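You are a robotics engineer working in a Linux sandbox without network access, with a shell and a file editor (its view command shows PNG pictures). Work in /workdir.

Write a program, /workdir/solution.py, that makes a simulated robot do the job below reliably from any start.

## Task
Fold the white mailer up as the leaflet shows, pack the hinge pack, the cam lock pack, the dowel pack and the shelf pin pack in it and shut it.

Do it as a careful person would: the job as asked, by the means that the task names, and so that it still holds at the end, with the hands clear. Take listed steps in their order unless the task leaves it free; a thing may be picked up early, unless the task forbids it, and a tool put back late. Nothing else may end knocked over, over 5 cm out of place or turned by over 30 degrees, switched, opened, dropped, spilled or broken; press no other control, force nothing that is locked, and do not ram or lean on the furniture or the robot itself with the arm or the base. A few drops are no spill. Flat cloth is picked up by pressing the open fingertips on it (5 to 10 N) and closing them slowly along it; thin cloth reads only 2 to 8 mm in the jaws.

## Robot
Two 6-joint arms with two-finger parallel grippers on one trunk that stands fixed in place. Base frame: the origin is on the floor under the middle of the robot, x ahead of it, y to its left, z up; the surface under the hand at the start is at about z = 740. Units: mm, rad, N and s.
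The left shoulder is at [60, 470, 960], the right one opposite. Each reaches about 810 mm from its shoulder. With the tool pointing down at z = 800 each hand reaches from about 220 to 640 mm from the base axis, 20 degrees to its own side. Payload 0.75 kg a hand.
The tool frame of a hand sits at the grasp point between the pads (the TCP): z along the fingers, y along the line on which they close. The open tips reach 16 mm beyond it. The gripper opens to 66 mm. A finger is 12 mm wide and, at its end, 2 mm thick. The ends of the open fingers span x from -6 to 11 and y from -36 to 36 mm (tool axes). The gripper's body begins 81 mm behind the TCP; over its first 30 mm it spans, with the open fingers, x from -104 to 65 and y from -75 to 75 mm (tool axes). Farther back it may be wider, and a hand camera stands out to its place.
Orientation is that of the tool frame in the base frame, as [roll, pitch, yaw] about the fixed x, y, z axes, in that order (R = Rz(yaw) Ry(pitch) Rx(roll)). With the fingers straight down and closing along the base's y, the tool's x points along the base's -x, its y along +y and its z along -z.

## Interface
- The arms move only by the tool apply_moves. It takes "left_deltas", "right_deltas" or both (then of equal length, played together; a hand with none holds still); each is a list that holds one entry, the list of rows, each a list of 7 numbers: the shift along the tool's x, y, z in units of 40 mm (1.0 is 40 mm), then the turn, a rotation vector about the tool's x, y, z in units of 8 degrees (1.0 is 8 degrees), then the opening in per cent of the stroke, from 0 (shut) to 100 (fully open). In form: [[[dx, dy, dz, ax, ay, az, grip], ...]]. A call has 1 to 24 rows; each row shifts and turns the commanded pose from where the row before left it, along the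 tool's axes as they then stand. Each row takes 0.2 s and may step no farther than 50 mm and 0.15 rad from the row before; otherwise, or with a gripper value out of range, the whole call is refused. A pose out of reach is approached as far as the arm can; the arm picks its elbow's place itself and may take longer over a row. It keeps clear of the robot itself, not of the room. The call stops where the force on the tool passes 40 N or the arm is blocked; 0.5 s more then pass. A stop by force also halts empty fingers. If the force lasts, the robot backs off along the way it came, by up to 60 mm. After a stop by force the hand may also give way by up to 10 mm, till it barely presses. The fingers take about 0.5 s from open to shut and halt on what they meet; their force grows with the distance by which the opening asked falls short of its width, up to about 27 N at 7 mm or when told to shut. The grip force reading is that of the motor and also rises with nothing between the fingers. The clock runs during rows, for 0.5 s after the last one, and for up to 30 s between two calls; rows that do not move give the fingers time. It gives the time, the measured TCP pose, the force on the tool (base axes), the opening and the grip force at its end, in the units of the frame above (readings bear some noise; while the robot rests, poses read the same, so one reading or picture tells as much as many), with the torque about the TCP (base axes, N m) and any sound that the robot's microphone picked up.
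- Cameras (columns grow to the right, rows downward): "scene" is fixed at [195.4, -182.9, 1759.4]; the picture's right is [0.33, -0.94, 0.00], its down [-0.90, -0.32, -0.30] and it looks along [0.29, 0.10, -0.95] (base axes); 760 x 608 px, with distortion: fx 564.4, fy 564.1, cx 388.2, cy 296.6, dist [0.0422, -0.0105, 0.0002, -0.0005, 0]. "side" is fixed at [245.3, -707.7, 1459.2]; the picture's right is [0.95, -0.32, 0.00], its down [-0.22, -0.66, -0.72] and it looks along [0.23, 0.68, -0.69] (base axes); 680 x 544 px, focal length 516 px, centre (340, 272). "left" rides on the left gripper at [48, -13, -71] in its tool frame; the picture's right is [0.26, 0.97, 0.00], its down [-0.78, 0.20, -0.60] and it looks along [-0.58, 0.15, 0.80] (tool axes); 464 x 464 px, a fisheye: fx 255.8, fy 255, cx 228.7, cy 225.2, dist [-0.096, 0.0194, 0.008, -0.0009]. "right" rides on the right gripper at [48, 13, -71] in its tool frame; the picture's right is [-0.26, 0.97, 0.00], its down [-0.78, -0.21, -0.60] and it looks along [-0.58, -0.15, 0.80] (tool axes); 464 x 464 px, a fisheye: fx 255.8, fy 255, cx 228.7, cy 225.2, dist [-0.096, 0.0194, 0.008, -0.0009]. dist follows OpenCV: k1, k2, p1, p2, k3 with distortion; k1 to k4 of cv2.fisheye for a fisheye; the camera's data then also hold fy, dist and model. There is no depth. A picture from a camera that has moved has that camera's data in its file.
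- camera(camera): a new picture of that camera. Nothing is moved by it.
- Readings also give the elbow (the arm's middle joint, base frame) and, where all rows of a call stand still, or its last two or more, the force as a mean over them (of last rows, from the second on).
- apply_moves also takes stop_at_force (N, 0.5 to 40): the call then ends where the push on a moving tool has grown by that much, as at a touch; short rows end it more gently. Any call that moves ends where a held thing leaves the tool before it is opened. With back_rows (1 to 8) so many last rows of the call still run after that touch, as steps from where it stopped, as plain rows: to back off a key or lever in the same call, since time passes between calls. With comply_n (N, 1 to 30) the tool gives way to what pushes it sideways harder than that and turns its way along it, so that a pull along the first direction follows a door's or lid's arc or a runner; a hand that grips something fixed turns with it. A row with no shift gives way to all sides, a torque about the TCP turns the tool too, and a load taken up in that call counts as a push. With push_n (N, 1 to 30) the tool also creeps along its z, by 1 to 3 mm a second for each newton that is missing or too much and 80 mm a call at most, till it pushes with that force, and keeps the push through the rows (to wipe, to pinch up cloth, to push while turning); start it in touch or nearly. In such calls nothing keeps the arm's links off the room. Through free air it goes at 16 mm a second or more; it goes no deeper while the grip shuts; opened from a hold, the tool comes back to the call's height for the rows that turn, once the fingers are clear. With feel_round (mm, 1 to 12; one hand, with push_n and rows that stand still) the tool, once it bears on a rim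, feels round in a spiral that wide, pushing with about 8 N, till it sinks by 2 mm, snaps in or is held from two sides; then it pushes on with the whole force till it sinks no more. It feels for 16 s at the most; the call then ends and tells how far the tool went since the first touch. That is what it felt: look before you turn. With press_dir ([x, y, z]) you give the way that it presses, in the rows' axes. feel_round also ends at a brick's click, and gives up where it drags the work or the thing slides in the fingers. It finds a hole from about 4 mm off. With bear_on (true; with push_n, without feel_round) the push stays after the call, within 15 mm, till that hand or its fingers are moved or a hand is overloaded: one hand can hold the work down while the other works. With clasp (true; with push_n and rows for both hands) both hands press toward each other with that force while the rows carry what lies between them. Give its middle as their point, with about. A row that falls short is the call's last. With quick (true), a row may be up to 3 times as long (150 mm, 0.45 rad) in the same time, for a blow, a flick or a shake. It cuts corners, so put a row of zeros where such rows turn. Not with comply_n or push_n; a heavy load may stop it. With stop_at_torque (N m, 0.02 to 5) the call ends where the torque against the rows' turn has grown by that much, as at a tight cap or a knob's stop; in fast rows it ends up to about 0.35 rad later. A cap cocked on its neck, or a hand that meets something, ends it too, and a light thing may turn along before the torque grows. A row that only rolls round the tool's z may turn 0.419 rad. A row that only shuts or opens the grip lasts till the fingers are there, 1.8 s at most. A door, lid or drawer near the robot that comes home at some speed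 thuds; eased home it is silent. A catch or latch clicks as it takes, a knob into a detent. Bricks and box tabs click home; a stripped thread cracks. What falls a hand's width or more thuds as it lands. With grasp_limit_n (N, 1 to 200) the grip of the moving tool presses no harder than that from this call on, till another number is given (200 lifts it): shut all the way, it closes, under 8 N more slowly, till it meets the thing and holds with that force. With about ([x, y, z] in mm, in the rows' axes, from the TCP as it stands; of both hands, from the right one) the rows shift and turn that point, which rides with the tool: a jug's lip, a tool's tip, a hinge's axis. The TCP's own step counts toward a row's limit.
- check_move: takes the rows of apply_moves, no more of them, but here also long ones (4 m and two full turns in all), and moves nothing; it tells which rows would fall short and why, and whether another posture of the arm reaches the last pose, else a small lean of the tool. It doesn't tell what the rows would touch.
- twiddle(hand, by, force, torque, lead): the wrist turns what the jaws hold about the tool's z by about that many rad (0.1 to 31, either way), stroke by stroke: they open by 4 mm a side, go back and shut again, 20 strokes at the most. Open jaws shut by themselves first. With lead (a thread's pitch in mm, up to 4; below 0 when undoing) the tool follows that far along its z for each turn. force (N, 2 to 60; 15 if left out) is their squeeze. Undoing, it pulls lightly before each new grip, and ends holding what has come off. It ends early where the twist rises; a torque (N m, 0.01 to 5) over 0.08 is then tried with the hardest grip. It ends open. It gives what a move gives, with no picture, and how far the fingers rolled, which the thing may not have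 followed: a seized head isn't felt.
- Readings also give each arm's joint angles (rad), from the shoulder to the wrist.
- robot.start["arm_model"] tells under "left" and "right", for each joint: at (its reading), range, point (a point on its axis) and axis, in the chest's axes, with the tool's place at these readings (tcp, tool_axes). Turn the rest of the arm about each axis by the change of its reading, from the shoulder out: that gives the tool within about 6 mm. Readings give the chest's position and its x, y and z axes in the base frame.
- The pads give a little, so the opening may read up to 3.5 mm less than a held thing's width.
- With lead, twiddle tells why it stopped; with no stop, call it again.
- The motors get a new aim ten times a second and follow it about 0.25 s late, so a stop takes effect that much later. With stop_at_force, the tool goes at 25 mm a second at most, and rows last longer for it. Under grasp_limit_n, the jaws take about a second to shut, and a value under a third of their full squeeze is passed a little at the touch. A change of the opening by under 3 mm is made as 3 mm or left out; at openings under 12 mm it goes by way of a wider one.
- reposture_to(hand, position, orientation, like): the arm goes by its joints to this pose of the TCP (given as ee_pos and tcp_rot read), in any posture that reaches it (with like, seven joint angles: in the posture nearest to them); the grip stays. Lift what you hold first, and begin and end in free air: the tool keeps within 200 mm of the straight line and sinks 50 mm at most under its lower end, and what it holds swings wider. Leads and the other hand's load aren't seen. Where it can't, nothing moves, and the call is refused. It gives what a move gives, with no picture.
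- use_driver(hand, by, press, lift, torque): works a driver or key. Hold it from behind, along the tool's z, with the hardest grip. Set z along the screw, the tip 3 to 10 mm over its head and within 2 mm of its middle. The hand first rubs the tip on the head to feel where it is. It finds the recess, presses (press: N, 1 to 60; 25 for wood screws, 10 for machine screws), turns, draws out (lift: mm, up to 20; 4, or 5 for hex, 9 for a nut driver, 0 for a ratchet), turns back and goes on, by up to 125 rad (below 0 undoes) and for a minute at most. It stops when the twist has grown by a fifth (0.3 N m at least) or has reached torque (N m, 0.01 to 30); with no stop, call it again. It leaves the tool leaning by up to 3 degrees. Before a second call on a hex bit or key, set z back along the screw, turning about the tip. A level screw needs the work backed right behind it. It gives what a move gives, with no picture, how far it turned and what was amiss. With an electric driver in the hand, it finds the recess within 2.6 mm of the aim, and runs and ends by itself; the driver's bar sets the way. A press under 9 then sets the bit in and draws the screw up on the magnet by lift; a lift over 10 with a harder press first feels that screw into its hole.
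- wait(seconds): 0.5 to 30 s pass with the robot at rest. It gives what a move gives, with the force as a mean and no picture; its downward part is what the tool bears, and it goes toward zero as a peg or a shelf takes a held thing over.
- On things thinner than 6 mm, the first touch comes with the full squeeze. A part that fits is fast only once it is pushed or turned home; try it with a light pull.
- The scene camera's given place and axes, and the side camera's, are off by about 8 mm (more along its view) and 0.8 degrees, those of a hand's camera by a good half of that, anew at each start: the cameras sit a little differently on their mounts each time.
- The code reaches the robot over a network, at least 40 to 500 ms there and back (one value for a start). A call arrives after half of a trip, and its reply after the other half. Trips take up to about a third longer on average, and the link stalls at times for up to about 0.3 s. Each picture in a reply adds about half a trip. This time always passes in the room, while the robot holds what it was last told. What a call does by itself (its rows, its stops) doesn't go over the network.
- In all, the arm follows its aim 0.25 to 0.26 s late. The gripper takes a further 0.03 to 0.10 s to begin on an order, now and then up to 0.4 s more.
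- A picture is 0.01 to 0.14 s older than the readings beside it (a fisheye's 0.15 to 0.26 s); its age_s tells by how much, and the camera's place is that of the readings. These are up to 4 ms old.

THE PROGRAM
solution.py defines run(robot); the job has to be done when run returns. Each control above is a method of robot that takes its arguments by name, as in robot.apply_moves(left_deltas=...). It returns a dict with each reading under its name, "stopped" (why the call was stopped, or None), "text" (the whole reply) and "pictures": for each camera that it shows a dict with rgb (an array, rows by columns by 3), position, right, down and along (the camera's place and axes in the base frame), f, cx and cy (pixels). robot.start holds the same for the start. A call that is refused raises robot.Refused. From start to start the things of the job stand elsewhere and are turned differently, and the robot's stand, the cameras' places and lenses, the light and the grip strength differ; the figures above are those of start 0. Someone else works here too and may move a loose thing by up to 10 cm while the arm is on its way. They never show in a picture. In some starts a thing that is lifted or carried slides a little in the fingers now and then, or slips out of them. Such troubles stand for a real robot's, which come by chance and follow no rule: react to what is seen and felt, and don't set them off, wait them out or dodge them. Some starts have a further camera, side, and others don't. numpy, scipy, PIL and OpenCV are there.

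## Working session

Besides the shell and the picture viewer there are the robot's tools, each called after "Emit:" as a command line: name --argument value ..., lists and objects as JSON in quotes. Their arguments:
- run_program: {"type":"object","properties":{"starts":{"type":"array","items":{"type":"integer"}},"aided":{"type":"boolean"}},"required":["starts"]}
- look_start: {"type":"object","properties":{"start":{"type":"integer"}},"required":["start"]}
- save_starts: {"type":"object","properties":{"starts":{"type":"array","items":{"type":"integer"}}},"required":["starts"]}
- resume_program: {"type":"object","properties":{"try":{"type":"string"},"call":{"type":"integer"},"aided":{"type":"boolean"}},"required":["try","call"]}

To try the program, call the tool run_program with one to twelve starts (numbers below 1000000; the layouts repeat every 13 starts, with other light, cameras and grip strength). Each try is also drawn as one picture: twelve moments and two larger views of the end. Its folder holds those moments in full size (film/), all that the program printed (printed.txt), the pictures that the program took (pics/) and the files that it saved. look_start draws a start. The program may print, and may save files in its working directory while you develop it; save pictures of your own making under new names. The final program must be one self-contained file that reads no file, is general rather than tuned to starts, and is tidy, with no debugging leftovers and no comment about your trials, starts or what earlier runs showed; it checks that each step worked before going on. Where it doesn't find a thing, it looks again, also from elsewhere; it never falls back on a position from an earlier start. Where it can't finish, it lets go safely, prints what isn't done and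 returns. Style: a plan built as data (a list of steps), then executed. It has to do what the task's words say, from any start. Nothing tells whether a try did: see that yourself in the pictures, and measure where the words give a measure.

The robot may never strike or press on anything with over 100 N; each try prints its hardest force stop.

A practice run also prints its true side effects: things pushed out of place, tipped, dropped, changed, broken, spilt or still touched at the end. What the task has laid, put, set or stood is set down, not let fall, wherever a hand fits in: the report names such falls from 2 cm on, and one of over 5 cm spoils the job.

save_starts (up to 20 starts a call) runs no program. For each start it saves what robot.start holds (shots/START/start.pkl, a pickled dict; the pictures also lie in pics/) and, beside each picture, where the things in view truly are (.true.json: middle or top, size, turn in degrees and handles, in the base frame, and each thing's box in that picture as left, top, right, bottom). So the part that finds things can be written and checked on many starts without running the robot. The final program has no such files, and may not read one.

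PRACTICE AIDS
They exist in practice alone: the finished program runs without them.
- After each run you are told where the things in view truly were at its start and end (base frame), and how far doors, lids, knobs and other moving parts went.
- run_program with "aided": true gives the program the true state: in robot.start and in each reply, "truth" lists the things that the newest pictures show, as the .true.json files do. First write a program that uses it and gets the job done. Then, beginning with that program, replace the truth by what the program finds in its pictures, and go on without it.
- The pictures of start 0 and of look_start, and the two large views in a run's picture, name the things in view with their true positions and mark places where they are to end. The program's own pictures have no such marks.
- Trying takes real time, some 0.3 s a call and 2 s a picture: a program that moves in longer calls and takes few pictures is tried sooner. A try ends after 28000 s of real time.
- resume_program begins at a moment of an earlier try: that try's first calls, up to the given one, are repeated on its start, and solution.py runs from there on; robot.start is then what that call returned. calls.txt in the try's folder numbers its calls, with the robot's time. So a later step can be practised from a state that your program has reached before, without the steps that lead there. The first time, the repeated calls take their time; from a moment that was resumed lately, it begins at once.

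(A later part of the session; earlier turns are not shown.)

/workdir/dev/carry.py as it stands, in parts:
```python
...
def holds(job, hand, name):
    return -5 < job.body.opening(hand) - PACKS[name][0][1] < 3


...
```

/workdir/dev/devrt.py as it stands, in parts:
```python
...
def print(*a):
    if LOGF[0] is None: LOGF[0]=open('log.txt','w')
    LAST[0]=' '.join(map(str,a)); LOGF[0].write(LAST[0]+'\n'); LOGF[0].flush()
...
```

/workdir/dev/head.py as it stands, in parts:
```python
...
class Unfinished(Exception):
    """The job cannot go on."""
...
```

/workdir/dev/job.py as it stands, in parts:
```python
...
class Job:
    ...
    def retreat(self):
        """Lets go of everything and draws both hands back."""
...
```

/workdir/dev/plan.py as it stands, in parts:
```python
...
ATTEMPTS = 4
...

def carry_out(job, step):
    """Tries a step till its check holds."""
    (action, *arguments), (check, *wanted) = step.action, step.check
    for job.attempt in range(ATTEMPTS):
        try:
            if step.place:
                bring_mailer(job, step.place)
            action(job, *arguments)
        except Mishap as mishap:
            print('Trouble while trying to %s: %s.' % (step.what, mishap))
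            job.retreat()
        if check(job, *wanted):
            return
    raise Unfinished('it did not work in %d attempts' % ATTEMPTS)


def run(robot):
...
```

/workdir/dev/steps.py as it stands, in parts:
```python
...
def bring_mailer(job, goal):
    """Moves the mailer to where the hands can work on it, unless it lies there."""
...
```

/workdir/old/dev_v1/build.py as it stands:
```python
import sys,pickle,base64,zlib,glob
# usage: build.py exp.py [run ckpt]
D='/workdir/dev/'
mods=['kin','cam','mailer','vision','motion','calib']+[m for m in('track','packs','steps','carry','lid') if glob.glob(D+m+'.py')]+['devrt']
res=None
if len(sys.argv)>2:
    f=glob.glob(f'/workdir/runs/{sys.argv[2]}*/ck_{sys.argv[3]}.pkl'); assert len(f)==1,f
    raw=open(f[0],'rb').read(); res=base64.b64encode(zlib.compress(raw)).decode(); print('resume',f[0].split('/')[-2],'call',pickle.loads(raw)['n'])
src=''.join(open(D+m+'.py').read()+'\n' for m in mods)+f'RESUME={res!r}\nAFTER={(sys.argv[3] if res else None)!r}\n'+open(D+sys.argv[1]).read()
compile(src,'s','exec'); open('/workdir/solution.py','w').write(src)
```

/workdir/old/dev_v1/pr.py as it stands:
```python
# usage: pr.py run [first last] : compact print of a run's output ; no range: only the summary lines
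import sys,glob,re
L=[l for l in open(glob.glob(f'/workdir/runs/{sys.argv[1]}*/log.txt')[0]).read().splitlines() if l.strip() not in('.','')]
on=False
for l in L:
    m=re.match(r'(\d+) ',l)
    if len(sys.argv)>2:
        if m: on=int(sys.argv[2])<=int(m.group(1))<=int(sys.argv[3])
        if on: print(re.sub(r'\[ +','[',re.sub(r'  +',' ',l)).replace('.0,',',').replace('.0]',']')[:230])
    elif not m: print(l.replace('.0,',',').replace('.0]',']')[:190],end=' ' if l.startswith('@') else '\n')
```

```bash
cd /workdir; cat dev/steps.py
```

```text
# ---------------------------------------------------------------- moving the mailer
def slide_blank(job, goal):
    """Drags the flat blank along the table under the fingers of both hands."""
    start, ways = job.mailer, {}
    count = int(max(np.hypot(goal.x - start.x, goal.y - start.y), 150 * abs(goal.yaw - start.yaw)) / 8) + 1
    poses = [Mailer(*pose) for pose in np.linspace((start.x, start.y, start.yaw), (goal.x, goal.y, goal.yaw), count + 1)]
    for hand in HANDS:
        R = aimed((0.1, 0.25 * SIDE[hand], -1), (-1, 0, 0))
        points = np.array([pose.at((125 * SIDE[hand], 48, CARD / 2 + 1)) for pose in poses])
        drag = np.gradient(points, axis=0)
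        drag *= 1.6 / np.linalg.norm(drag, axis=1, keepdims=True)
        path = [Way(p, R, 0.0, 20.0, pull - 3 * UP) for p, pull in zip(points, drag)]
        ways[hand] = [lifted(path[0], 100, 40), lifted(path[0], 10), lifted(path[0], 0, 5), path[0]._replace(push=-3 * UP),
                      *path, path[-1], path[-1]]
    job.go('over the blank', **{hand: path[:2] for hand, path in ways.items()})
    job.go('slide', **{hand: path[2:] for hand, path in ways.items()})
    job.mailer = Mailer(goal.x, goal.y, goal.yaw, start.folds)
    job.go('off the blank', **{hand: [lifted(path[-1], 0), lifted(path[-1], 10, 10), lifted(path[-1], 100)] for hand, path in ways.items()})


def front_grip(side, x, grip=0.0, wall=86.0, pivot=56.6, tilt=0.0, rise=0.0, pace=10.0, force=0.0):
    """The jaws round the upright front wall, with the mailer tilted up about a line across it."""
    turn, line = rx(-np.radians(tilt)), pivot * BACK
    point = on_panel('front', {'front': wall}, x, -56.6 - 36, 0.0)[0] + rise * UP
    way = side.way(line + turn @ (point - line), turn @ leaning(90 - wall, -BACK), -OUT, grip, None, pace)
    return way._replace(push=-force * UP)


def under_flap(side, x):
    """The way to the front wall beneath the overhanging tuck flap."""
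    return [side.way((x, y, z), leaning(lean, -BACK), -heading(turn), 32.0, pace=pace)
            for y, z, lean, turn, pace in ((-80, 80, 22, 12, 40), (-62, 76, 24, 12, 12), (-57, 48, 16, 7, 12))]


def pinch_front(job, hand, x, wall=86.0):
    side, locked = job.side(hand), job.fold('right inner') > 45
    around = front_grip(side, x, 32.0 if locked else 44.0, wall, pace=12)
    way_in = under_flap(side, x) if locked else [lifted(around, 70, 40)]
    job.go('pinch the front wall', **{hand: job.toward(hand, way_in[0]) + way_in[1:] + [around]
                                      + [around._replace(grip=20.0)] * 2 + [around._replace(grip=0.0)] * 3})


def hold_front(job, hand, x=35.0):
    """Pinches the front wall and bears down on it."""
    pinch_front(job, hand, x, 92.0)
    job.go('bear down', **{hand: [front_grip(job.side(hand), x, wall=92.0, force=force) for force in (7, 14)]})


def off_front(job, hand):
    side, on, locked = job.side(hand), job.here(hand), job.fold('right inner') > 45
    off = on._replace(grip=32.0 if locked else 40.0)
    way_out = under_flap(side, side.place_of(on)[0])[::-1] if locked else [lifted(off, 60, 20)]
    job.go('off the front wall', **{hand: [on, on._replace(grip=14.0), off, off] + way_out
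                                    + (job.away(hand, way_out[-1]) if locked else [job.ready(hand)])})


def lift_front(job, hand, pivot, degrees, x=24.0):
    """Lifts the mailer by its pinched front wall, so that a finger can get under its flaps. Gives the way down again."""
    side = job.side(hand)
    arc = [front_grip(side, x, pivot=pivot, tilt=tilt, pace=12) for tilt in np.linspace(0, degrees, 4)[1:]]
    job.go('lift the mailer', **{hand: arc})
    return arc[-2::-1] + [front_grip(side, x, rise=8), front_grip(side, x, pace=3)]


def shift_mailer(job, goal, hand='left'):
    pinch_front(job, hand, 24.0)
    job.mailer = Mailer(goal.x, goal.y, goal.yaw, job.mailer.folds)
    job.go('set the mailer down', **{hand: lift_front(job, hand, 56.6, 5)})
    off_front(job, hand)


def bring_mailer(job, goal):
    """Moves the mailer to where the hands can work on it, unless it lies there."""
    for _ in range(4):
        if job.mailer.lies_at(goal, 17, 7):
            return
        (slide_blank if job.fold('front') < 70 else shift_mailer)(job, goal)
        job.observe()
    raise Mishap('the mailer would not move to its place')


# ---------------------------------------------------------------- folding the tray
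def catch_ear(job, hand, hover):
    """Bends a flat front ear up so that it keeps a gap beneath it: one finger presses on the wall beside it,
    the other closes on its cut edge, hovering just above the table, and the hand tilts about the first."""
    side = job.side(hand)

    def way(degrees, width=66.0, grip=66.0, push=0.0, pace=8.0):
        return side.way((85, -79, CARD), leaning(-degrees, OUT), -BACK, width, -OUT, pace, -UP, push)._replace(grip=grip)

    for level in np.degrees((hover + np.array([0, 0.8, 1.6]) - CARD) / 66):
        job.go('over the ear', **{hand: [lifted(way(level), 60, 40), lifted(way(level), 8), way(level, pace=4),
                                         way(level, push=7), way(level, push=14)]})
        if job.body.reply[hand + '_torque'] @ np.cross(side.axes @ OUT, UP) <= 0:
            break
        job.go('off the table', **{hand: [way(level), lifted(way(level), 8)]})
    job.go('close on the ear', squeeze=6, **{hand: [way(level, 62, 52, 14)] + [way(level, 59, 52, 14)] * 4})
    width = job.body.opening(hand)
    job.go('tilt', sliding=True, **{hand: [way(8, width, 52, 14, 6), way(32, width - 1, 50, 14, 12)]})
    job.go('off the ear', squeeze=200, sliding=True, **{
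        hand: [way(32, width, 58, 4), way(32), way(32), lifted(way(16), 25, 20), lifted(way(0), 60)]})


def raise_front(job, hand):
    """Slips a finger under an ear and on under the front wall, and lifts that."""
    ear, other = hand + ' front ear', OTHER[hand]
    for hover in (0.6, 0.0, 1.2):
        if job.fold(ear) < 8:
            catch_ear(job, hand, hover)
            job.observe({ear: 16})
    if job.fold(ear) < 8:
        raise Mishap('an ear could not be lifted off the table')
    side = job.side(hand)

    def sweep(angle, pace, force):
        point, normal = on_panel('front', {'front': angle}, 76, -103.6)
        return side.spatula(point, 35, 10, pace, normal, force)

    job.hold(other, (104, -20), leaning(25, OUT), force=15)
    job.go('under the ear', **{hand: [side.spatula((x, -101.6, z + job.attempt), 35, 10, pace) for x, z, pace in (
        (175, 50, 35), (158, 9, 15), (150, 5, 6), (130, 4, 6), (76, 4, 7))]})
    job.hold(other, (-40, -32), leaning(30, (1, 0.5, 0)), above=25)
    job.go('lift the front wall', **{hand: [sweep(a, 8, 6) for a in (15, 30, 45, 60, 75, 88, 94, 94)]})
    job.go('ease off', **{hand: [sweep(75, 12, 3), sweep(55, 12, 0), sweep(40, 12, 0), backed(sweep(40, 12, 0), 90, 20), job.ready(hand)]})
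    job.let_go(other)


def straighten_ear(job, hand):
    """One finger holds the front wall upright while the other bends its ear back."""
    side = job.side(hand)

    def fork(y, turn, pace=8):
        return side.way((66, y, 39), UP, np.cross(heading(turn), UP), 66.0, -heading(turn), pace)

    job.go('astride the ear', **{hand: [lifted(fork(-108, 42), 60, 40), fork(-108, 42, 12)]})
    job.go('twist', **{hand: [fork(-85, 36), fork(-68, 16), fork(-67, -4, 12)]})
    job.dwell(4)
    job.go('untwist', **{hand: [fork(-68, 16, 16), fork(-85, 30, 12), fork(-104, 36, 12), lifted(fork(-104, 36), 50)]})


def set_front(job, hand):
    """Bends the front wall so far over that it springs back to upright."""
    side, wrist, upto = job.side(hand), leaning(25, OUT), 140 + 3 * job.attempt

    def over(angle, force, pace=8):
        point, normal = on_panel('front', {'front': angle}, 28, -56.6 - 47)
        return side.way(point, wrist, -OUT, pace=pace, press=normal, force=force)

    job.hold(OTHER[hand], (35, 24), leaning(28, OUT), -OUT, 22)
    if job.fold(hand + ' front ear') > 3 and job.fold('front') < 65:
        straighten_ear(job, hand)
    before = side.way((28, -114, 34), wrist, -OUT, pace=12)
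    job.go('before the front wall', **{hand: [lifted(before, 50), before]})
    job.go('push it over', **{hand: [side.way((28, -68, 42), wrist, -OUT, pace=8, press=BACK, force=5), over(105, 7), over(120, 7)]})
    job.go('push it over', **{hand: [over(130, 7), over(upto, 7)]})
    job.dwell(12)
    job.go('ease off', **{hand: [over(a, 0, 12) for a in (120, 100, 80)] + [backed(over(80, 0), 60), job.ready(hand)]})
    job.let_go(OTHER[hand])


def raise_back(job, hand):
    """Lifts the back wall by the lid and bends it so far over that it springs back to upright."""
    side, other, first = job.side(hand), OTHER[hand], 45

    def sweep(angle, pace, force):
        point, normal = on_panel('lid', {'back': angle, 'lid': 4.0 * force}, 60, np.interp(angle, (60, 120), (236, 216)))
        return side.spatula(point, np.interp(angle, (5, 60, 100, 140), (33, 15, 15, 30)),
                            np.interp(angle, (10, 80, 140), (12, 25, 10)), pace, normal, force)

    if job.fold('back') < 22:
        pinch_front(job, other, 24.0)
        way_down = lift_front(job, other, 277, 22)
        job.go('under the lid', **{hand: [side.spatula((x, y, z + job.attempt), 33, 12, pace) for x, y, z, pace in (
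            (140, 250, 70, 40), (105, 240, 6, 15), (62, 234, 4, 8))]})
        job.go('set the mailer down', **{other: way_down})
        off_front(job, other)
        job.hold(other, (0, -15), leaning(14, (1, -0.7, 0)), BACK, 26)
        for part in ((10, 20, 30), (45, 60), (75, 86)):
            job.go('lift the back wall', **{hand: [sweep(a, 16, 2.2) for a in part]})
        job.go('ease off', **{hand: [sweep(a, 25, 0) for a in (75, 60, 45, 36)]})
        job.let_go(other)
    else:
        first = min(job.fold('back') - 12, 45)
        job.go('behind the lid', **{hand: [backed(sweep(first, 20, 0), 130, 40), sweep(first, 20, 0)]})
    job.hold(other, (178, 5), leaning(27, OUT), -OUT, 20, grip=60.0)
    job.go('push it over', **{hand: [sweep(a, 16, np.interp(a, (45, 90), (0, 2.4))) for a in (first, 45, 60, 75, 90, 105, 120, 133, 145)]})
    job.dwell(12)
    job.go('ease off', **{hand: [sweep(a, 25, 0) for a in (135, 120, 105, 90, 76)] + [backed(sweep(76, 20, 0), 110, 30), job.ready(hand)]})
    job.let_go(other)


def turn_ear(job, hand, wall):
    side, name, now = job.side(hand), 'right %s ear' % wall, job.fold('%s %s ear' % (hand, wall))
    end, turns = {'back': (1, (0, -10, -15, -15, -8, -8)), 'front': (-1, (-8, -8, -4, 0, 3, 3))}[wall]

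    def behind(angle, force, pace=9):
        height, lean, turn, camera = (np.interp(angle, (-24, 10, 45, 75, 100, 132), values) for values in (
            (24, 24, 24, 24, 22, 15), (50, 50, 54, 54, 54, 54), turns, (225, 255, 255, 270, 270, 270)))
        point, normal = on_panel(name, {wall: 85, name: angle}, 95 + 40, end * (56.6 + height))
        return side.way(point, leaning(lean, heading(turn)), heading(camera), pace=pace, press=normal, force=force)

    first = behind(min(now - 12, -26), 0, 20)
    job.go('turn an ear in', **{hand: job.toward(hand, backed(first, 70, 40)) + [first]
                                + [behind(a, 2.4) for a in (0, 25, 50, 75, 100, 116, 132 + 3 * job.attempt)]})
    job.dwell(6)
    job.go('ease off', **{hand: [behind(a, 0, 16) for a in (110, 85, 60)] + [backed(behind(60, 0), 70)]})


def turn_ears(job, hand):
    job.hold(OTHER[hand], (25, -8), leaning(13, (1, -0.8, 0)), BACK)
    for wall in ('back', 'front'):
        if job.fold('%s %s ear' % (hand, wall)) < 72:
            turn_ear(job, hand, wall)
    job.go('away', **{hand: [job.ready(hand)]})
    job.let_go(OTHER[hand])


def raise_side(job, hand):
    """Lifts a side flap off the table. The other hand is left holding the front wall upright."""
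    side, other = job.side(hand), OTHER[hand]
    upright = [front_grip(job.side(other), 52.0, wall=91, force=force) for force in (0, 6, 12)]

    def sweep(angle, pace, force):
        point, normal = on_panel('right outer', {'right outer': angle}, 200, -30)
        return side.spatula(point, 33, 0, pace, normal, force)

    pinch_front(job, other, 52.0)
    if job.fold(hand + ' outer') > 36:
        job.go('bear down', **{other: upright})
        return
    way_down = lift_front(job, other, 56.6, 10, 52.0)
    job.go('under the side flap', **{hand: [side.spatula((x, -38, z + job.attempt), 33, 0, pace) for x, z, pace in (
        (260, 70, 40), (240, 8, 15), (200, 7, 8))]})
    job.go('set the mailer down', **{other: way_down + upright})
    job.go('lift the side flap', **{hand: [sweep(a, 12, 3) for a in (15, 30, 45, 60, 75, 92)]})
    job.dwell(4)
    job.go('ease off', **{hand: [sweep(a, 20, 0) for a in (75, 60, 40)] + [backed(sweep(40, 20, 0), 40, 20), job.ready(hand)]})


def roll_over(job, hand):
    """The inner finger takes the side flap up and over the ears."""
    side = job.side(hand)

    def over(outer, apex, reach, lean, force, grip=50.0, stroke=0.0):
        top = min(0.75 * apex, 86)
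        folds = {'right outer': outer, 'right top': top, 'right inner': apex - top}
        point, normal = on_panel('right inner', folds, 164.4 + reach, -8)
        way = side.way(point, leaning(lean, OUT) - 0.2 * BACK, BACK, grip, -OUT, 6, normal, force)
        return way._replace(push=way.push + side.axes @ Mailer(0, 0, 0, folds).along(OUT, 'right inner') * stroke)

    behind = over(26, 0, 40, 12, 0)._replace(pace=20)
    job.go('behind the side flap', **{hand: job.toward(hand, lifted(behind, 70)) + [behind]})
    job.go('roll', **{hand: [over(48, 0, 36, 14, 0), over(70, 5, 32, 16, 1.5), over(90, 15, 28, 18, 4)]})
    job.go('roll', **{hand: [over(90, 40, 24, 18, 6), over(90, 65, 22, 18, 7, stroke=1), over(90, 90, 24, 16, 7, 46, 3)]})


def stand_back_up(job, hand):
    """Pushes the lid forward till the back wall stands upright, so that the rolled wall can pass it."""
    side = job.side(hand)
    job.go('stand the back wall up', **{hand: [side.way((60, y, z), leaning(35, OUT), -BACK, pace=pace) for y, z, pace in (
        (110, 250, 30), (110, 200, 20), (75, 200, 10), (30, 200, 6))]})
    job.go('off the lid', **{hand: [side.way((60, 90, z), leaning(35, OUT), -BACK, pace=pace) for z, pace in ((200, 10), (260, 20))]
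                             + [job.ready(hand)]})


def latch_side(job, hand):
    """The jaws squeeze the rolled wall shut and stroke it down till its tabs click home."""
    side, clicks = job.side(hand), job.body.clicks

    def astride(z, grip, width, force=0.0, lean=0.0):
        return side.way((100.5 - width / 2, -8, z), leaning(lean, OUT) - 0.2 * BACK, BACK, grip, pace=5)._replace(push=-force * UP)

    def squeeze(z):
        return [astride(z, 34, 34), astride(z, 26, 26), astride(z, 0, 20), astride(z, 0, 14)] + [astride(z, 0, 10)] * 4

    def on_top(x, z, force=0.0, pace=5.0):
        return side.way((x, -12, z), leaning(22, -BACK), OUT, pace=pace, press=-UP, force=force)

    job.go('down the inner wall', **{hand: [astride(46, 42, 42, 5, 8), astride(30, 42, 42, 4, 2), astride(18, 42, 42, 2)]
                                     + [astride(13, 42, 42)] * 2})
    job.go('squeeze', sliding=True, **{hand: squeeze(13)})
    if job.body.opening(hand) > 11.5:
        job.go('squeeze', sliding=True, **{hand: [astride(13, 34, 26)] * 2 + squeeze(7)})
    for top in (13, 34):
        if top > 13:
            job.go('up the wall', sliding=True, **{hand: [astride(top, 22, 16)] + [astride(top, 0, 10)] * 4})
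        job.go('stroke', squeeze=7, sliding=True, **{
            hand: [astride(top, 0, 10)] * 2 + [astride(top - 2, 0, 10, 5), astride(8, 0, 10, 9)] + [astride(4, 0, 10, 9)] * 2})
        x = side.place_of(job.body.arms[hand].tip())[0] - 1.0
        job.go('open', squeeze=200, sliding=True, **{hand: [astride(6, 22, 16)] * 3})
        if job.body.clicks > clicks:
            break
    else:
        job.go('off the wall', **{hand: [astride(7, 66, 60)] * 3 + [backed(astride(7, 66, 60), 100, 10)]})
        raise Mishap('the tabs did not click')
    job.go('off the wall', **{hand: [astride(7, 36, 22)] * 2 + [backed(astride(7, 36, 22), 80, 15)]})
    job.go('over the wall', **{hand: [on_top(x, 90, pace=20)]})
    job.follow('press the wall home', hand, [on_top(x, 72, pace=10), on_top(x, 63), on_top(x, 61.5, 10), on_top(x, 61.5, 21)])
    job.go('away', **{hand: [on_top(x, 62), on_top(x, 72), on_top(x, 120, pace=30), job.ready(hand)]})


def roll_side(job, hand):
    other = OTHER[hand]
    raise_side(job, hand)
    roll_over(job, hand)
    off_front(job, other)
    if job.fold(other + ' inner') < 45:
        stand_back_up(job, other)
    latch_side(job, hand)
```

```bash
cd /workdir; cat dev/motion.py dev/head.py dev/packs.py dev/build.py dev/devrt.py
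```

```text
# ---------------------------------------------------------------- moving
TIP = np.array([2.8, 0.0, 16.0])
STIFFNESS = np.array([75.0, 250, 220, 25, 85, 15])
FRICTION = np.array([0.15, 0.95, 0.75, 0.04, 0.12, 0.06])
SOFTNESS = np.array([[0, 2.5, 2.6, 8, 14, 0], [3.5, 10.5, 7.7, 3.5, 2.5, 5.5]]).T / 1000
SOFTNESS_SPREAD = np.array([[1, 1, 1, 6, 8, 1], [1, 2.5, 2, 2, 1, 3]]).T / 1000

# A way point: the middle of the finger ends, the tool's axes, the opening in mm, mm per row to get there,
# and the force with which the fingers push on what they touch there.
Way = namedtuple('Way', 'p R grip pace push', defaults=(None, 30.0, (0.0, 0.0, 0.0)))


def backed(way, distance, pace=30.0):
    """The same pose, drawn back along the fingers."""
    return Way(way.p - distance * way.R[:, 2], way.R, way.grip, pace)


def lifted(way, height, pace=30.0):
    return Way(way.p + height * UP, way.R, way.grip, pace)


def parked(hand):
    return Way(np.array([290.0, -480 * SIDE[hand], 985.0]), DOWN, 66.0, 40.0)


class Arm:
    """One arm, with what has been learnt about the errors of its readings and the softness of its joints."""

    def __init__(self, hand, start):
        self.hand = hand
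        tool, view = pose_of(start, hand), View(start['pictures'][hand])
        self.given_mount = tool[1].T @ (view.p - tool[0]), tool[1].T @ view.R
        self.errors, self.clear = np.zeros(18), None
        self.command = tool
        self.reading = self.aim = joints_of(start, hand)
        self.drag, self.trim, self.push = np.zeros(6), np.zeros(6), np.zeros(3)
        self.softness, self.rests = SOFTNESS.copy(), []
        self.grip, self.lost = 66.0, True

    def tool(self, q, errors=None):
        e = self.errors if errors is None else errors
        p, R = fk(self.hand, q + e[:6])
        lean, base = rexp(e[9:12]), shoulder(self.hand)
        return lean @ (p - base) + base + e[6:9], lean @ R

    def mount(self, errors=None):
        return nudged(self.given_mount, (self.errors if errors is None else errors)[12:])

    def camera(self, q, errors=None):
        (p, R), (m, M) = self.tool(q, errors), self.mount(errors)
        return p + R @ m, R @ M

    def tip(self, q=None):
        p, R = self.tool(self.reading if q is None else q)
        return Way(p + R @ TIP, R, self.grip)

    def joints(self, p, R):
        lean, base = rexp(self.errors[9:12]), shoulder(self.hand)
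        return ik(self.hand, lean.T @ (p - R @ TIP - base - self.errors[6:9]) + base, lean.T @ R) - self.errors[:6]

    def room(self, p, R):
        """The smallest distance (rad) of any joint from its stop or of the wrist from lying straight."""
        q = self.joints(p, R)
        if np.linalg.norm(self.tip(q).p - p) > 0.5:
            return -1.0
        return min(np.min(q - Q_LOW), np.min(Q_HIGH - q), q[4] - 0.15)

    def learn_softness(self):
        """From a rest in free air: how far each joint sags under load and lags behind its command."""
        self.rests.append((weight_torques(self.hand, self.reading), -self.drag, self.reading - ik(self.hand, *self.command)))
        load, lag, miss = np.transpose(self.rests, (1, 2, 0))
        for j in range(6):
            rows = np.vstack([np.column_stack([load[j], lag[j]]) / 0.002, np.diag(1 / SOFTNESS_SPREAD[j])])
            self.softness[j] = np.linalg.lstsq(rows, np.r_[miss[j] / 0.002, SOFTNESS[j] / SOFTNESS_SPREAD[j]], rcond=None)[0]

    def restart(self):
        """After a stop the command is only known roughly, from where the arm has sagged to."""
        self.command = fk(self.hand, self.reading - self.softness[:, 0] * weight_torques(self.hand, self.reading))
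        self.aim, self.drag, self.push, self.lost = self.reading, np.zeros(6), np.zeros(3), True

    def track(self, ways):
        """Joint angles, opening and push for each row along the way points. The wrist turns as its joints allow."""
        rows, last = [], self.tip(self.aim)._replace(push=self.push)
        for way in ways:
            grip = last.grip if way.grip is None else way.grip
            q0, q1 = self.joints(last.p, last.R), self.joints(way.p, way.R)
            turn = max(np.linalg.norm(rlog(last.R.T @ way.R)), 0.9 * np.max(np.abs(q1 - q0)[3:]))
            count = int(np.ceil(max(np.linalg.norm(way.p - last.p), 300 * turn, 1e-3) / way.pace))
            for u in np.arange(1, count + 1) / count:
                rows.append((self.joints(last.p + u * (way.p - last.p), self.tool(q0 + u * (q1 - q0))[1]), grip,
                             (1 - u) * np.asarray(last.push) + u * np.asarray(way.push)))
            last = way._replace(grip=grip)
        return rows

    def row(self, q, grip, push):
        """The interface's row toward these joint angles, led by as much as weight, friction and push take away."""
        self.drag = np.clip(self.drag + (q - self.aim) / 0.0012, -1, 1)
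        self.aim, self.grip, self.push = q, grip, push
        points, axes, p, R = chain(self.hand, q)
        torques = np.cross(axes, p + R @ TIP - points) @ push / 1000 + FRICTION * self.drag
        slack = np.maximum(self.softness[:, 1] - FRICTION / STIFFNESS, 0)
        lead = (torques / STIFFNESS + slack * np.clip(torques / FRICTION, -1, 1) + self.trim
                - self.softness[:, 0] * weight_torques(self.hand, q))
        p, R = fk(self.hand, np.clip(q + lead, Q_LOW, Q_HIGH))
        p0, R0 = self.command
        shift, turn = R0.T @ (p - p0), rlog(R0.T @ R)
        shift, turn = shift * min(1, 49 / (np.linalg.norm(shift) + 1e-9)), turn * min(1, 0.148 / (np.linalg.norm(turn) + 1e-9))
        self.command = p0 + R0 @ shift, R0 @ rexp(turn)
        return [float(v) for v in (*(shift / 40), *(np.degrees(turn) / 8), np.clip(grip / 0.66, 0, 100))]


class Body:
    """Both arms and the cameras."""

    def __init__(self, robot):
        self.robot, self.reply, self.clicks = robot, robot.start, 0
        self.arms = {hand: Arm(hand, robot.start) for hand in HANDS}
        self.fixed = {name: None for name in ('scene', 'side') if name in robot.start['pictures']}

    def call(self, control, **arguments):
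        """Gives why the call ended early, or None."""
        try:
            self.reply = getattr(self.robot, control)(**arguments)
        except self.robot.Refused as refusal:
            stop = 'refused: %s' % refusal
        else:
            stop = self.reply['stopped'] or ('a pose is out of reach' if 'out of reach' in self.reply['text'] else None)
            self.clicks += sum(line.count('click') for line in self.reply['text'].splitlines() if 'heard' in line)
        for hand, arm in self.arms.items():
            arm.reading = joints_of(self.reply, hand)
            if stop:
                arm.restart()
        return stop

    def reposture(self, hand, way):
        """Goes by the joints, which also makes the commanded pose known."""
        arm = self.arms[hand]
        q = arm.joints(way.p, way.R)
        p, R = fk(hand, q)
        stop = self.call('reposture_to', hand=hand, position=p.tolist(), like=np.insert(q, 2, 0.0).tolist(),
                         orientation=Rot.from_matrix(R).as_euler('xyz').tolist())
        if stop:
            raise Mishap(stop)
        arm.command, arm.aim, arm.drag, arm.lost = (p, R), q, np.zeros(6), False

    def move(self, squeeze=None, sliding=False, **ways):
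        """Takes hands along their way points. With sliding, card that leaves the jaws does not end the move."""
        tracks = {hand: self.arms[hand].track(path) for hand, path in ways.items()}
        options = {} if squeeze is None else {'grasp_limit_n': squeeze}
        while any(tracks.values()):
            rests = {hand: (arm.aim, arm.grip, arm.push) for hand, arm in self.arms.items()}
            count = min(24, max(map(len, tracks.values())))
            chunks = {hand: (track + [track[-1] if track else rests[hand]] * count)[:count] for hand, track in tracks.items()}
            stop = self.call('apply_moves', **options, **{
                hand + '_deltas': [[self.arms[hand].row(*row) for row in chunk]] for hand, chunk in chunks.items()})
            if stop and not (sliding and 'held thing' in stop):
                raise Mishap(stop)
            if stop:
                done = int(re.search(r'row (\d+)|$', self.reply['text']).group(1) or count) - 1
                tracks = {hand: [chunks[hand][done]] * 2 + tracks[hand][done:] if hand in chunks else [rests[hand]] * 2 for hand in HANDS}
            else:
                tracks = {hand: track[count:] for hand, track in tracks.items()}

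    def opening(self, hand):
        return self.reply[hand + '_opening']

    def look(self, camera):
        picture = self.robot.camera(camera=camera)['pictures'][camera]
        if camera in self.arms:
            arm = self.arms[camera]
            return View(picture, arm.camera(arm.reading), arm.clear)
        return View(picture, self.fixed[camera])

    def look_round(self):
        """Pictures of the table: from the fixed cameras, then from ever new places with the hands."""
        self.move(**{hand: [parked(hand)] for hand in HANDS})
        yield from map(self.look, self.fixed)
        for x, y, z in ((330.0, 470.0, 985.0), (460.0, 330.0, 1010.0), (300.0, 260.0, 1010.0)):
            self.move(**{hand: [Way(np.array([x, -y * SIDE[hand], z]), ry(-0.4) @ DOWN, 66.0, 40.0)] * 2 for hand in HANDS})
            yield from map(self.look, HANDS)

"""Folds a roll-end mailer from its flat blank, packs four packs in it and shuts it.

The arms and cameras are first calibrated on the blank. Then the steps of PLAN are carried out one by one; after each
a jointed model of the mailer is fitted to new pictures, and the step is tried again if its folds are not as they
should be. Lengths are in mm, forces in N, folds in degrees.
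"""
import re
from collections import namedtuple
from contextlib import suppress

import cv2
import numpy as np
from scipy.optimize import least_squares
from scipy.spatial.distance import cdist
from scipy.spatial.transform import Rotation as Rot


class Unfinished(Exception):
    """The job cannot go on."""


class Mishap(Exception):
    """A step went wrong and has to be tried again."""

# ---------------------------------------------------------------- finding the packs
# name: length, width and height, and how the carton's colour (log red/green, log green/blue) differs from the table's.
PACKS = {'hinge pack': ((76.0, 45.0, 22.0), (-0.42, -0.49)), 'cam lock pack': ((64.0, 40.0, 18.0), (0.54, -0.03)),
         'dowel pack': ((68.0, 38.0, 18.0), (0.09, 0.5)), 'shelf pin pack': ((55.0, 36.0, 17.0), (-0.47, 0.18))}
WORKTOP = (170.0, 760.0), (-620.0, 620.0)
Pack = namedtuple('Pack', 'x y yaw level score', defaults=(0.0, 1.0))


def pack_images(view, name):
    """How much each pixel has of the carton's colour, and how much of its label's white."""
    log = np.log(cv2.GaussianBlur(view.rgb.astype(np.float32), (0, 0), 0.7) + 12)
    chroma, light = -np.diff(log, axis=2), log[..., 2]
    table = (np.linalg.norm(chroma - (0.12, 0.15), axis=2) < 0.14) & (log[..., 0] > np.log(80))
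    if table.mean() < 0.01:
        table[:] = True
    colour = np.array(PACKS[name][1], np.float32)
    offset = chroma - np.median(chroma[table], 0)
    share = offset @ colour / (colour @ colour) - 0.8 * np.abs(offset @ (colour[::-1] * (1, -1))) / (colour @ colour)
    floor = 0.36 if colour.sum() < -0.5 else 0.12
    tint = np.clip((share - floor) / 0.45, 0, 1).astype(np.float32)
    return tint, np.clip((light - np.median(light[table])) / 0.45, 0, 1) * (1 - tint)


def pack_scores(view, images, name, poses, level):
    """How well a carton with a white label, at each of these poses, explains the picture."""
    length, width, height = PACKS[name][0]
    along = np.linspace(-0.85, 0.85, 7)
    normals = np.repeat([(1.0, 0), (-1, 0), (0, 1), (0, -1)], len(along), 0)
    edge = (normals + np.abs(normals[:, ::-1]) * np.tile(along, 4)[:, None]) * (length / 2, width / 2)
    turn = np.exp(1j * poses[:, 2:])
    edge, normals = (poses[:, :1] + 1j * poses[:, 1:2]) + turn * (edge @ (1, 1j)), turn * (normals @ (1, 1j))
    facing = ((view.p[0] + 1j * view.p[1] - edge) / normals).real > 0

    def seen(image, outward, rise):
        flat = edge + outward * normals
        points = np.stack([flat.real, flat.imag, np.broadcast_to(TABLE + level + rise * height, flat.shape)], -1)
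        return pixels_at(image, view.project(points)).mean(1)

    tint, white = images
    return (0.5 * seen(tint, -1.6, 1.0) + 0.5 * seen(tint, -1.0, 1 - 0.75 * facing) - 0.8 * seen(tint, 3.0, 1.0 - facing)
            + 0.3 * seen(white, -5.5, 1.0) - 0.4 * seen(tint, -5.5, 1.0) - 0.2 * seen(white, 3.0, 1.0 - facing))


def find_pack(view, name, levels=(0.0,)):
    """The best match for a pack in a picture, lying at one of these heights above the table, or None."""
    images = pack_images(view, name)
    count, _, stats, middles = cv2.connectedComponentsWithStats(cv2.dilate((images[0] > 0.4).astype(np.uint8), np.ones((5, 5))))
    best = None
    for k in 1 + np.argsort(-stats[1:, cv2.CC_STAT_AREA])[:8]:
        for level in levels:
            x, y, _ = view.on_plane(middles[k:k + 1], TABLE + level + 12)[0]
            if not (WORKTOP[0][0] < x < WORKTOP[0][1] and WORKTOP[1][0] < y < WORKTOP[1][1]):
                continue
            pose = np.array([x, y, 0.0])
            for step, turn, counts in ((4.0, 12.0, (6, 6, 7)), (1.5, 4.0, (3, 3, 3)), (0.5, 1.0, (2, 2, 3))):
                grid = np.stack(np.meshgrid(*[np.arange(-n, n + 1) for n in counts]), -1).reshape(-1, 3)
                poses = pose + grid * (step, step, np.radians(turn))
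                scores = pack_scores(view, images, name, poses, level)
                pose = poses[np.argmax(scores)]
            if best is None or scores.max() > best.score:
                best = Pack(*pose, level, scores.max())
    return best if best and best.score > 0.3 else None
import sys,pickle,base64,zlib,glob
# usage: build.py final | build.py exp.py [run step]
D='/workdir/dev/'
mods='head kin cam mailer vision track packs motion calib job steps carry lid plan'.split()
src=''.join(open(D+m+'.py').read().strip('\n')+'\n\n\n' for m in mods).rstrip('\n')+'\n'
if sys.argv[1]!='final':
    res=None
    if len(sys.argv)>2:
        f=glob.glob(f'/workdir/runs/{sys.argv[2]}*/ck_{sys.argv[3]}.pkl'); assert len(f)==1,f
        raw=open(f[0],'rb').read(); res=base64.b64encode(raw).decode(); print('resume',f[0].split('/')[-2],'call',pickle.loads(zlib.decompress(raw))['n'])
    src+=open(D+'devrt.py').read()+f'RESUME={res!r}\n'+open(D+sys.argv[1]).read()
compile(src,'s','exec'); open('/workdir/solution.py','w').write(src); print(len(src.splitlines()),'lines')

# development runtime (not part of the final program)
import pickle, base64, time, zlib, traceback
np.set_printoptions(suppress=True,precision=1,linewidth=200)
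say=print; LOGF=[None]; SPY=[None]; FINE=[0]; LAST=['']
def print(*a):
    if LOGF[0] is None: LOGF[0]=open('log.txt','w')
    LAST[0]=' '.join(map(str,a)); LOGF[0].write(LAST[0]+'\n'); LOGF[0].flush()
NAMES={'front wall':'front','back wall':'back','lid':'lid','tuck flap':'flap',**{h+a:h+b for h in HANDS for a,b in ((' front ear',' front ear'),(' back ear',' back ear'),(' outer wall',' outer'),(' wall top',' top'),(' inner wall',' inner'),(' lid wing',' wing'))}}
def short(k): return k if k in('lid','flap','front','back') else ''.join(w[0] for w in k.split())
class Spy:
    def __init__(s,robot,n=0): s.r=robot; s.n=n; s.start=robot.start; s.Refused=robot.Refused; s.truth={}; s.all={}; s.job=None; s.tag=''; s.time=0
    def __getattr__(s,k):
        f=getattr(s.r,k)
        def g(**a):
            r=f(**a); s.n+=1; s.time=r.get('time',s.time)
            if r.get('truth') is not None: s.truth={t['name'].replace('white mailer ',''):t for t in r['truth']}; s.all.update(s.truth)
            if k=='camera' and s.job is not None:
                c=a['camera']; b=s.job.body; pic=dict(r['pictures'][c]); pic['rgb']=cv2.imencode('.png',pic['rgb'])[1]
                pickle.dump(dict(n=s.n,tag=s.tag,cam=c,pic=pic,truth=s.truth,pose=b.arms[c].camera(b.arms[c].reading) if c in HANDS else b.fixed[c],mailer=flat(s.job.mailer),
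                    tips={h:tuple(b.arms[h].tip()) for h in HANDS},open={h:b.reply[h+'_opening'] for h in HANDS}),open('pics.pkl','ab'))
            elif k!='camera' and k!='check_move':
                extra=[l for l in r['text'].splitlines() if not re.match(r"^(time|(left|right)_(ee_pos|tcp_rot|ft_force|mean force|torque|opening|grip_force|joint angles|elbow)|(left|right) joints allow a turn about the tool's z of|chest position|chest axes|stops so far): [-0-9.,\[\] e]*$",l)]
                extra=[l for l in extra if not l.startswith('stops so far')]
                if extra: print('   [%d]'%s.n,extra)
            return r
        return g
def flat(o):
    if isinstance(o,Way): return ('@Way',[flat(v) for v in o])
    if isinstance(o,Pack): return ('@Pack',list(o))
    if isinstance(o,dict): return {k:flat(v) for k,v in o.items()}
    if isinstance(o,list): return [flat(v) for v in o]
    if type(o).__name__ in('Body','Arm','Mailer','Job'): return ('@'+type(o).__name__,flat(o.__dict__))
    return o
def unflat(o):
    if isinstance(o,tuple) and len(o)==2 and isinstance(o[0],str) and o[0][0]=='@':
        C=globals()[o[0][1:]]
        if C in (Way,Pack): return C(*[unflat(v) for v in o[1]])
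        x=C.__new__(C); x.__dict__.update(unflat(o[1])); return x
    if isinstance(o,dict): return {k:unflat(v) for k,v in o.items()}
    if isinstance(o,list): return [unflat(v) for v in o]
    return o
def ckpt(job,number):
    b=job.body; r,rep=b.robot,b.reply; b.robot=None; b.reply={k:v for k,v in rep.items() if k not in('pictures','truth')}
    open('ck_%s.pkl'%number,'wb').write(zlib.compress(pickle.dumps(dict(n=SPY[0].n,job=flat(job),done=number)))); b.robot,b.reply=r,rep
def tr(T=None):
    T=SPY[0].truth if T is None else T; m=T.get('white mailer')
    return (('M[%d %d %d] %d t%s '%(*m['centre'],m['yaw'],m['tilt'])) if m else '')+' '.join(('%s=%.1f' if FINE[0] else '%s=%.0f')%(short(NAMES[k]),t['now']) for k,t in sorted(T.items()) if k in NAMES and (abs(t['now'])>1.6))
def rep(job,tag,hands):
    b=job.body; p,R=job.mailer.frame(); s=''
    for h in hands:
        a=b.arms[h]; t=a.tip().p
        s+=' | %s %s e%s F%s o%.0f'%(h[0],(R.T@(t-p)+[0,0,CARD/2]).round(),(R.T@(t-a.tip(a.aim).p)).round(),(R.T@np.array(b.reply[h+'_ft_force'])).round(),b.reply[h+'_opening'])
    print('%d %s%s  %s'%(SPY[0].n,tag,re.sub(r'\.(?=[\] ])','',s),tr()))
def look(job,*cams): return [job.body.look(c) for c in cams if c in HANDS or c in job.body.fixed]
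PEEK={}
_go=Job.go
SPLIT=set()
def go(job,doing,**moves):
    hs=[h for h in HANDS if h in moves]
    if doing in SPLIT and len(hs)==1 and len(moves[hs[0]])>1:
        for w in moves[hs[0]]: go(job,doing,**{**moves,hs[0]:[w]})
        return
    try: _go(job,doing,**moves)
    finally:
        if doing!='look': rep(job,doing,[h for h in HANDS if h in moves])
    if doing in PEEK: SPY[0].tag=doing; look(job,*PEEK[doing])
Job.go=go
_follow=follow_mailer
def follow_mailer(views,before,hopes,*a):
    t=time.process_time(); M,c=_follow(views,before,hopes,*a); T=SPY[0].all; m=T.get('white mailer'); s=''
    if m: s='off(%.0f %.0f %.1f)'%(M.x-m['centre'][0],M.y-m['centre'][1],np.degrees(M.yaw)-m['yaw'])+(' TILT%d'%m['tilt'] if m['tilt'] else '')
    tf={NAMES[k]:t['now'] for k,t in T.items() if k in NAMES}
    s+=' '+' '.join('%s=%.0f%s'%(short(k),f,'' if k not in tf else '/%.0f%s'%(tf[k],'!' if abs(f-tf[k])>7 else '')) for k,f in M.folds.items() if k in hopes or abs(f-tf.get(k,f))>7)
    print('  see %d c%.2f M(%.0f %.0f %.0f) %s'%(SPY[0].n,c,M.x,M.y,np.degrees(M.yaw),s)); return M,c
_observe=Job.observe
def observe(job,hopes=None):
    SPY[0].all={}; SPY[0].tag='see'; r=_observe(job,hopes); SPY[0].tag=''; return r
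Job.observe=observe
def begin(robot):
    if RESUME:
        c=pickle.loads(zlib.decompress(base64.b64decode(RESUME))); spy=Spy(robot,c['n']); job=unflat(c['job']); job.body.robot=spy; first=c['done']+1
    else:
        spy=Spy(robot); job=Job(spy); first=0
    spy.job=job; SPY[0]=spy; return job,first
def packs_text(job):
    T=SPY[0].all; s=''
    for n,p in job.packs.items():
        if n in job.stowed: p=job.stowed[n]; s+=' %s:IN(%.0f %.0f %.0f l%.0f s%.2f)'%(n[0],p.x,p.y,np.degrees(p.yaw),p.level,p.score)
        elif p: s+=' %s:(%.0f %.0f %.0f s%.2f)'%(n[0],p.x,p.y,np.degrees(p.yaw),p.score)
        if n in T: s+='T%s%s'%(np.array(T[n]['centre'],int),' TILT' if T[n].get('tilt') else '')
    return s
def run(robot):
    job,first=begin(robot)
    try:
        for number,step in list(enumerate(PLAN))[first:LAST_STEP+1]:
            carry_out(job,step); ckpt(job,number)
            print('@%d %s: call %d, %d s, attempts %d%s'%(number,step.what,SPY[0].n,SPY[0].time,job.attempt+1,packs_text(job) if 'pack' in step.what or 'room' in step.what else ''))
        after(job)
    except (Mishap,Unfinished) as e:
        print('UNFINISHED at',number,step.what,e)
    except Exception: print(" | ".join(l.strip() for l in traceback.format_exc().splitlines() if not set(l)<=set(" ~^"))[-420:])
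    say(LAST[0][:200])
def after(job): pass
LAST_STEP=99
```

```bash
cd /workdir; python3 - <<'E'
import re
p='dev/plan.py'; s=open(p).read()
old=s[s.index("def carry_out(job, step):"):s.index("def run(robot):")]
new='''def has_worked(job, step):
    check, *wanted = step.check
    try:
        return check(job, *wanted)
    except Mishap:
        job.retreat()
        return check(job, *wanted)


def carry_out(job, step):
    """Tries a step till its check holds."""
    action, *arguments = step.action
    for job.attempt in range(ATTEMPTS):
        try:
            if step.place:
                bring_mailer(job, step.place)
            action(job, *arguments)
        except Mishap as mishap:
            print('Trouble while trying to %s: %s.' % (step.what, mishap))
            job.retreat()
        if has_worked(job, step):
            return
    raise Unfinished('it did not work in %d attempts' % ATTEMPTS)


'''
open(p,'w').write(s.replace(old,new))
E
cat dev/whole.py; python3 dev/build.py whole.py; cat dev/pr.py
```

```text
1932 lines
# usage: pr.py run [first last] : compact print of a run's log ; no range: only the summary lines ; 'run' may be a glob ; -b brief ; -l only lid folds
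import sys,glob,re
brief='-b' in sys.argv; lid='-l' in sys.argv; sys.argv=[a for a in sys.argv if a not in('-b','-l')]
for f in sorted(glob.glob(f'/workdir/runs/{sys.argv[1]}/log.txt')+glob.glob(f'/workdir/runs/{sys.argv[1]}_*/log.txt')):
    print('==',f.split('/')[-2]); on=False; L=open(f).read().splitlines()
    for i,l in enumerate(L):
        m=re.match(r'(\d+) ',l)
        if lid: l=re.sub(r' (back|front|lbe|rbe|lfe|rfe|li|ri|lo|ro|lt|rt)=(8[5-9]|9[0-4])\b','',l)
        if len(sys.argv)>2:
            if sys.argv[2][0]=='@':
                if l.startswith(sys.argv[2]+' '): on=i
                elif on and i<=on+int(sys.argv[3]): print(re.sub(r'\[ +','[',re.sub(r'  +',' ',l)).replace('-0 ','0 ').replace('-0]','0]')[:200])
                continue
            if m: on=int(sys.argv[2])<=int(m.group(1))<=int(sys.argv[3])
            if on: print(re.sub(r'\[ +','[',re.sub(r'  +',' ',l)).replace('-0 ','0 ').replace('-0]','0]')[:230])
        elif not m:
            k=re.sub(r'(lfe|rfe|lbe|rbe|lt|rt|li|ri)=\S+','',l)
            if brief and i<len(L)-1 and (l.startswith('@') and 'attempts 1' in l and 'TILT' not in l or 'heard: click' in l or 'held thing' in l and '[' in l or l.startswith('  see') and '!' not in k and 'TILT' not in l and float(l.split()[2][1:])>0.42): continue
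            print(re.sub(r'  +',' ',l)[:200])
```

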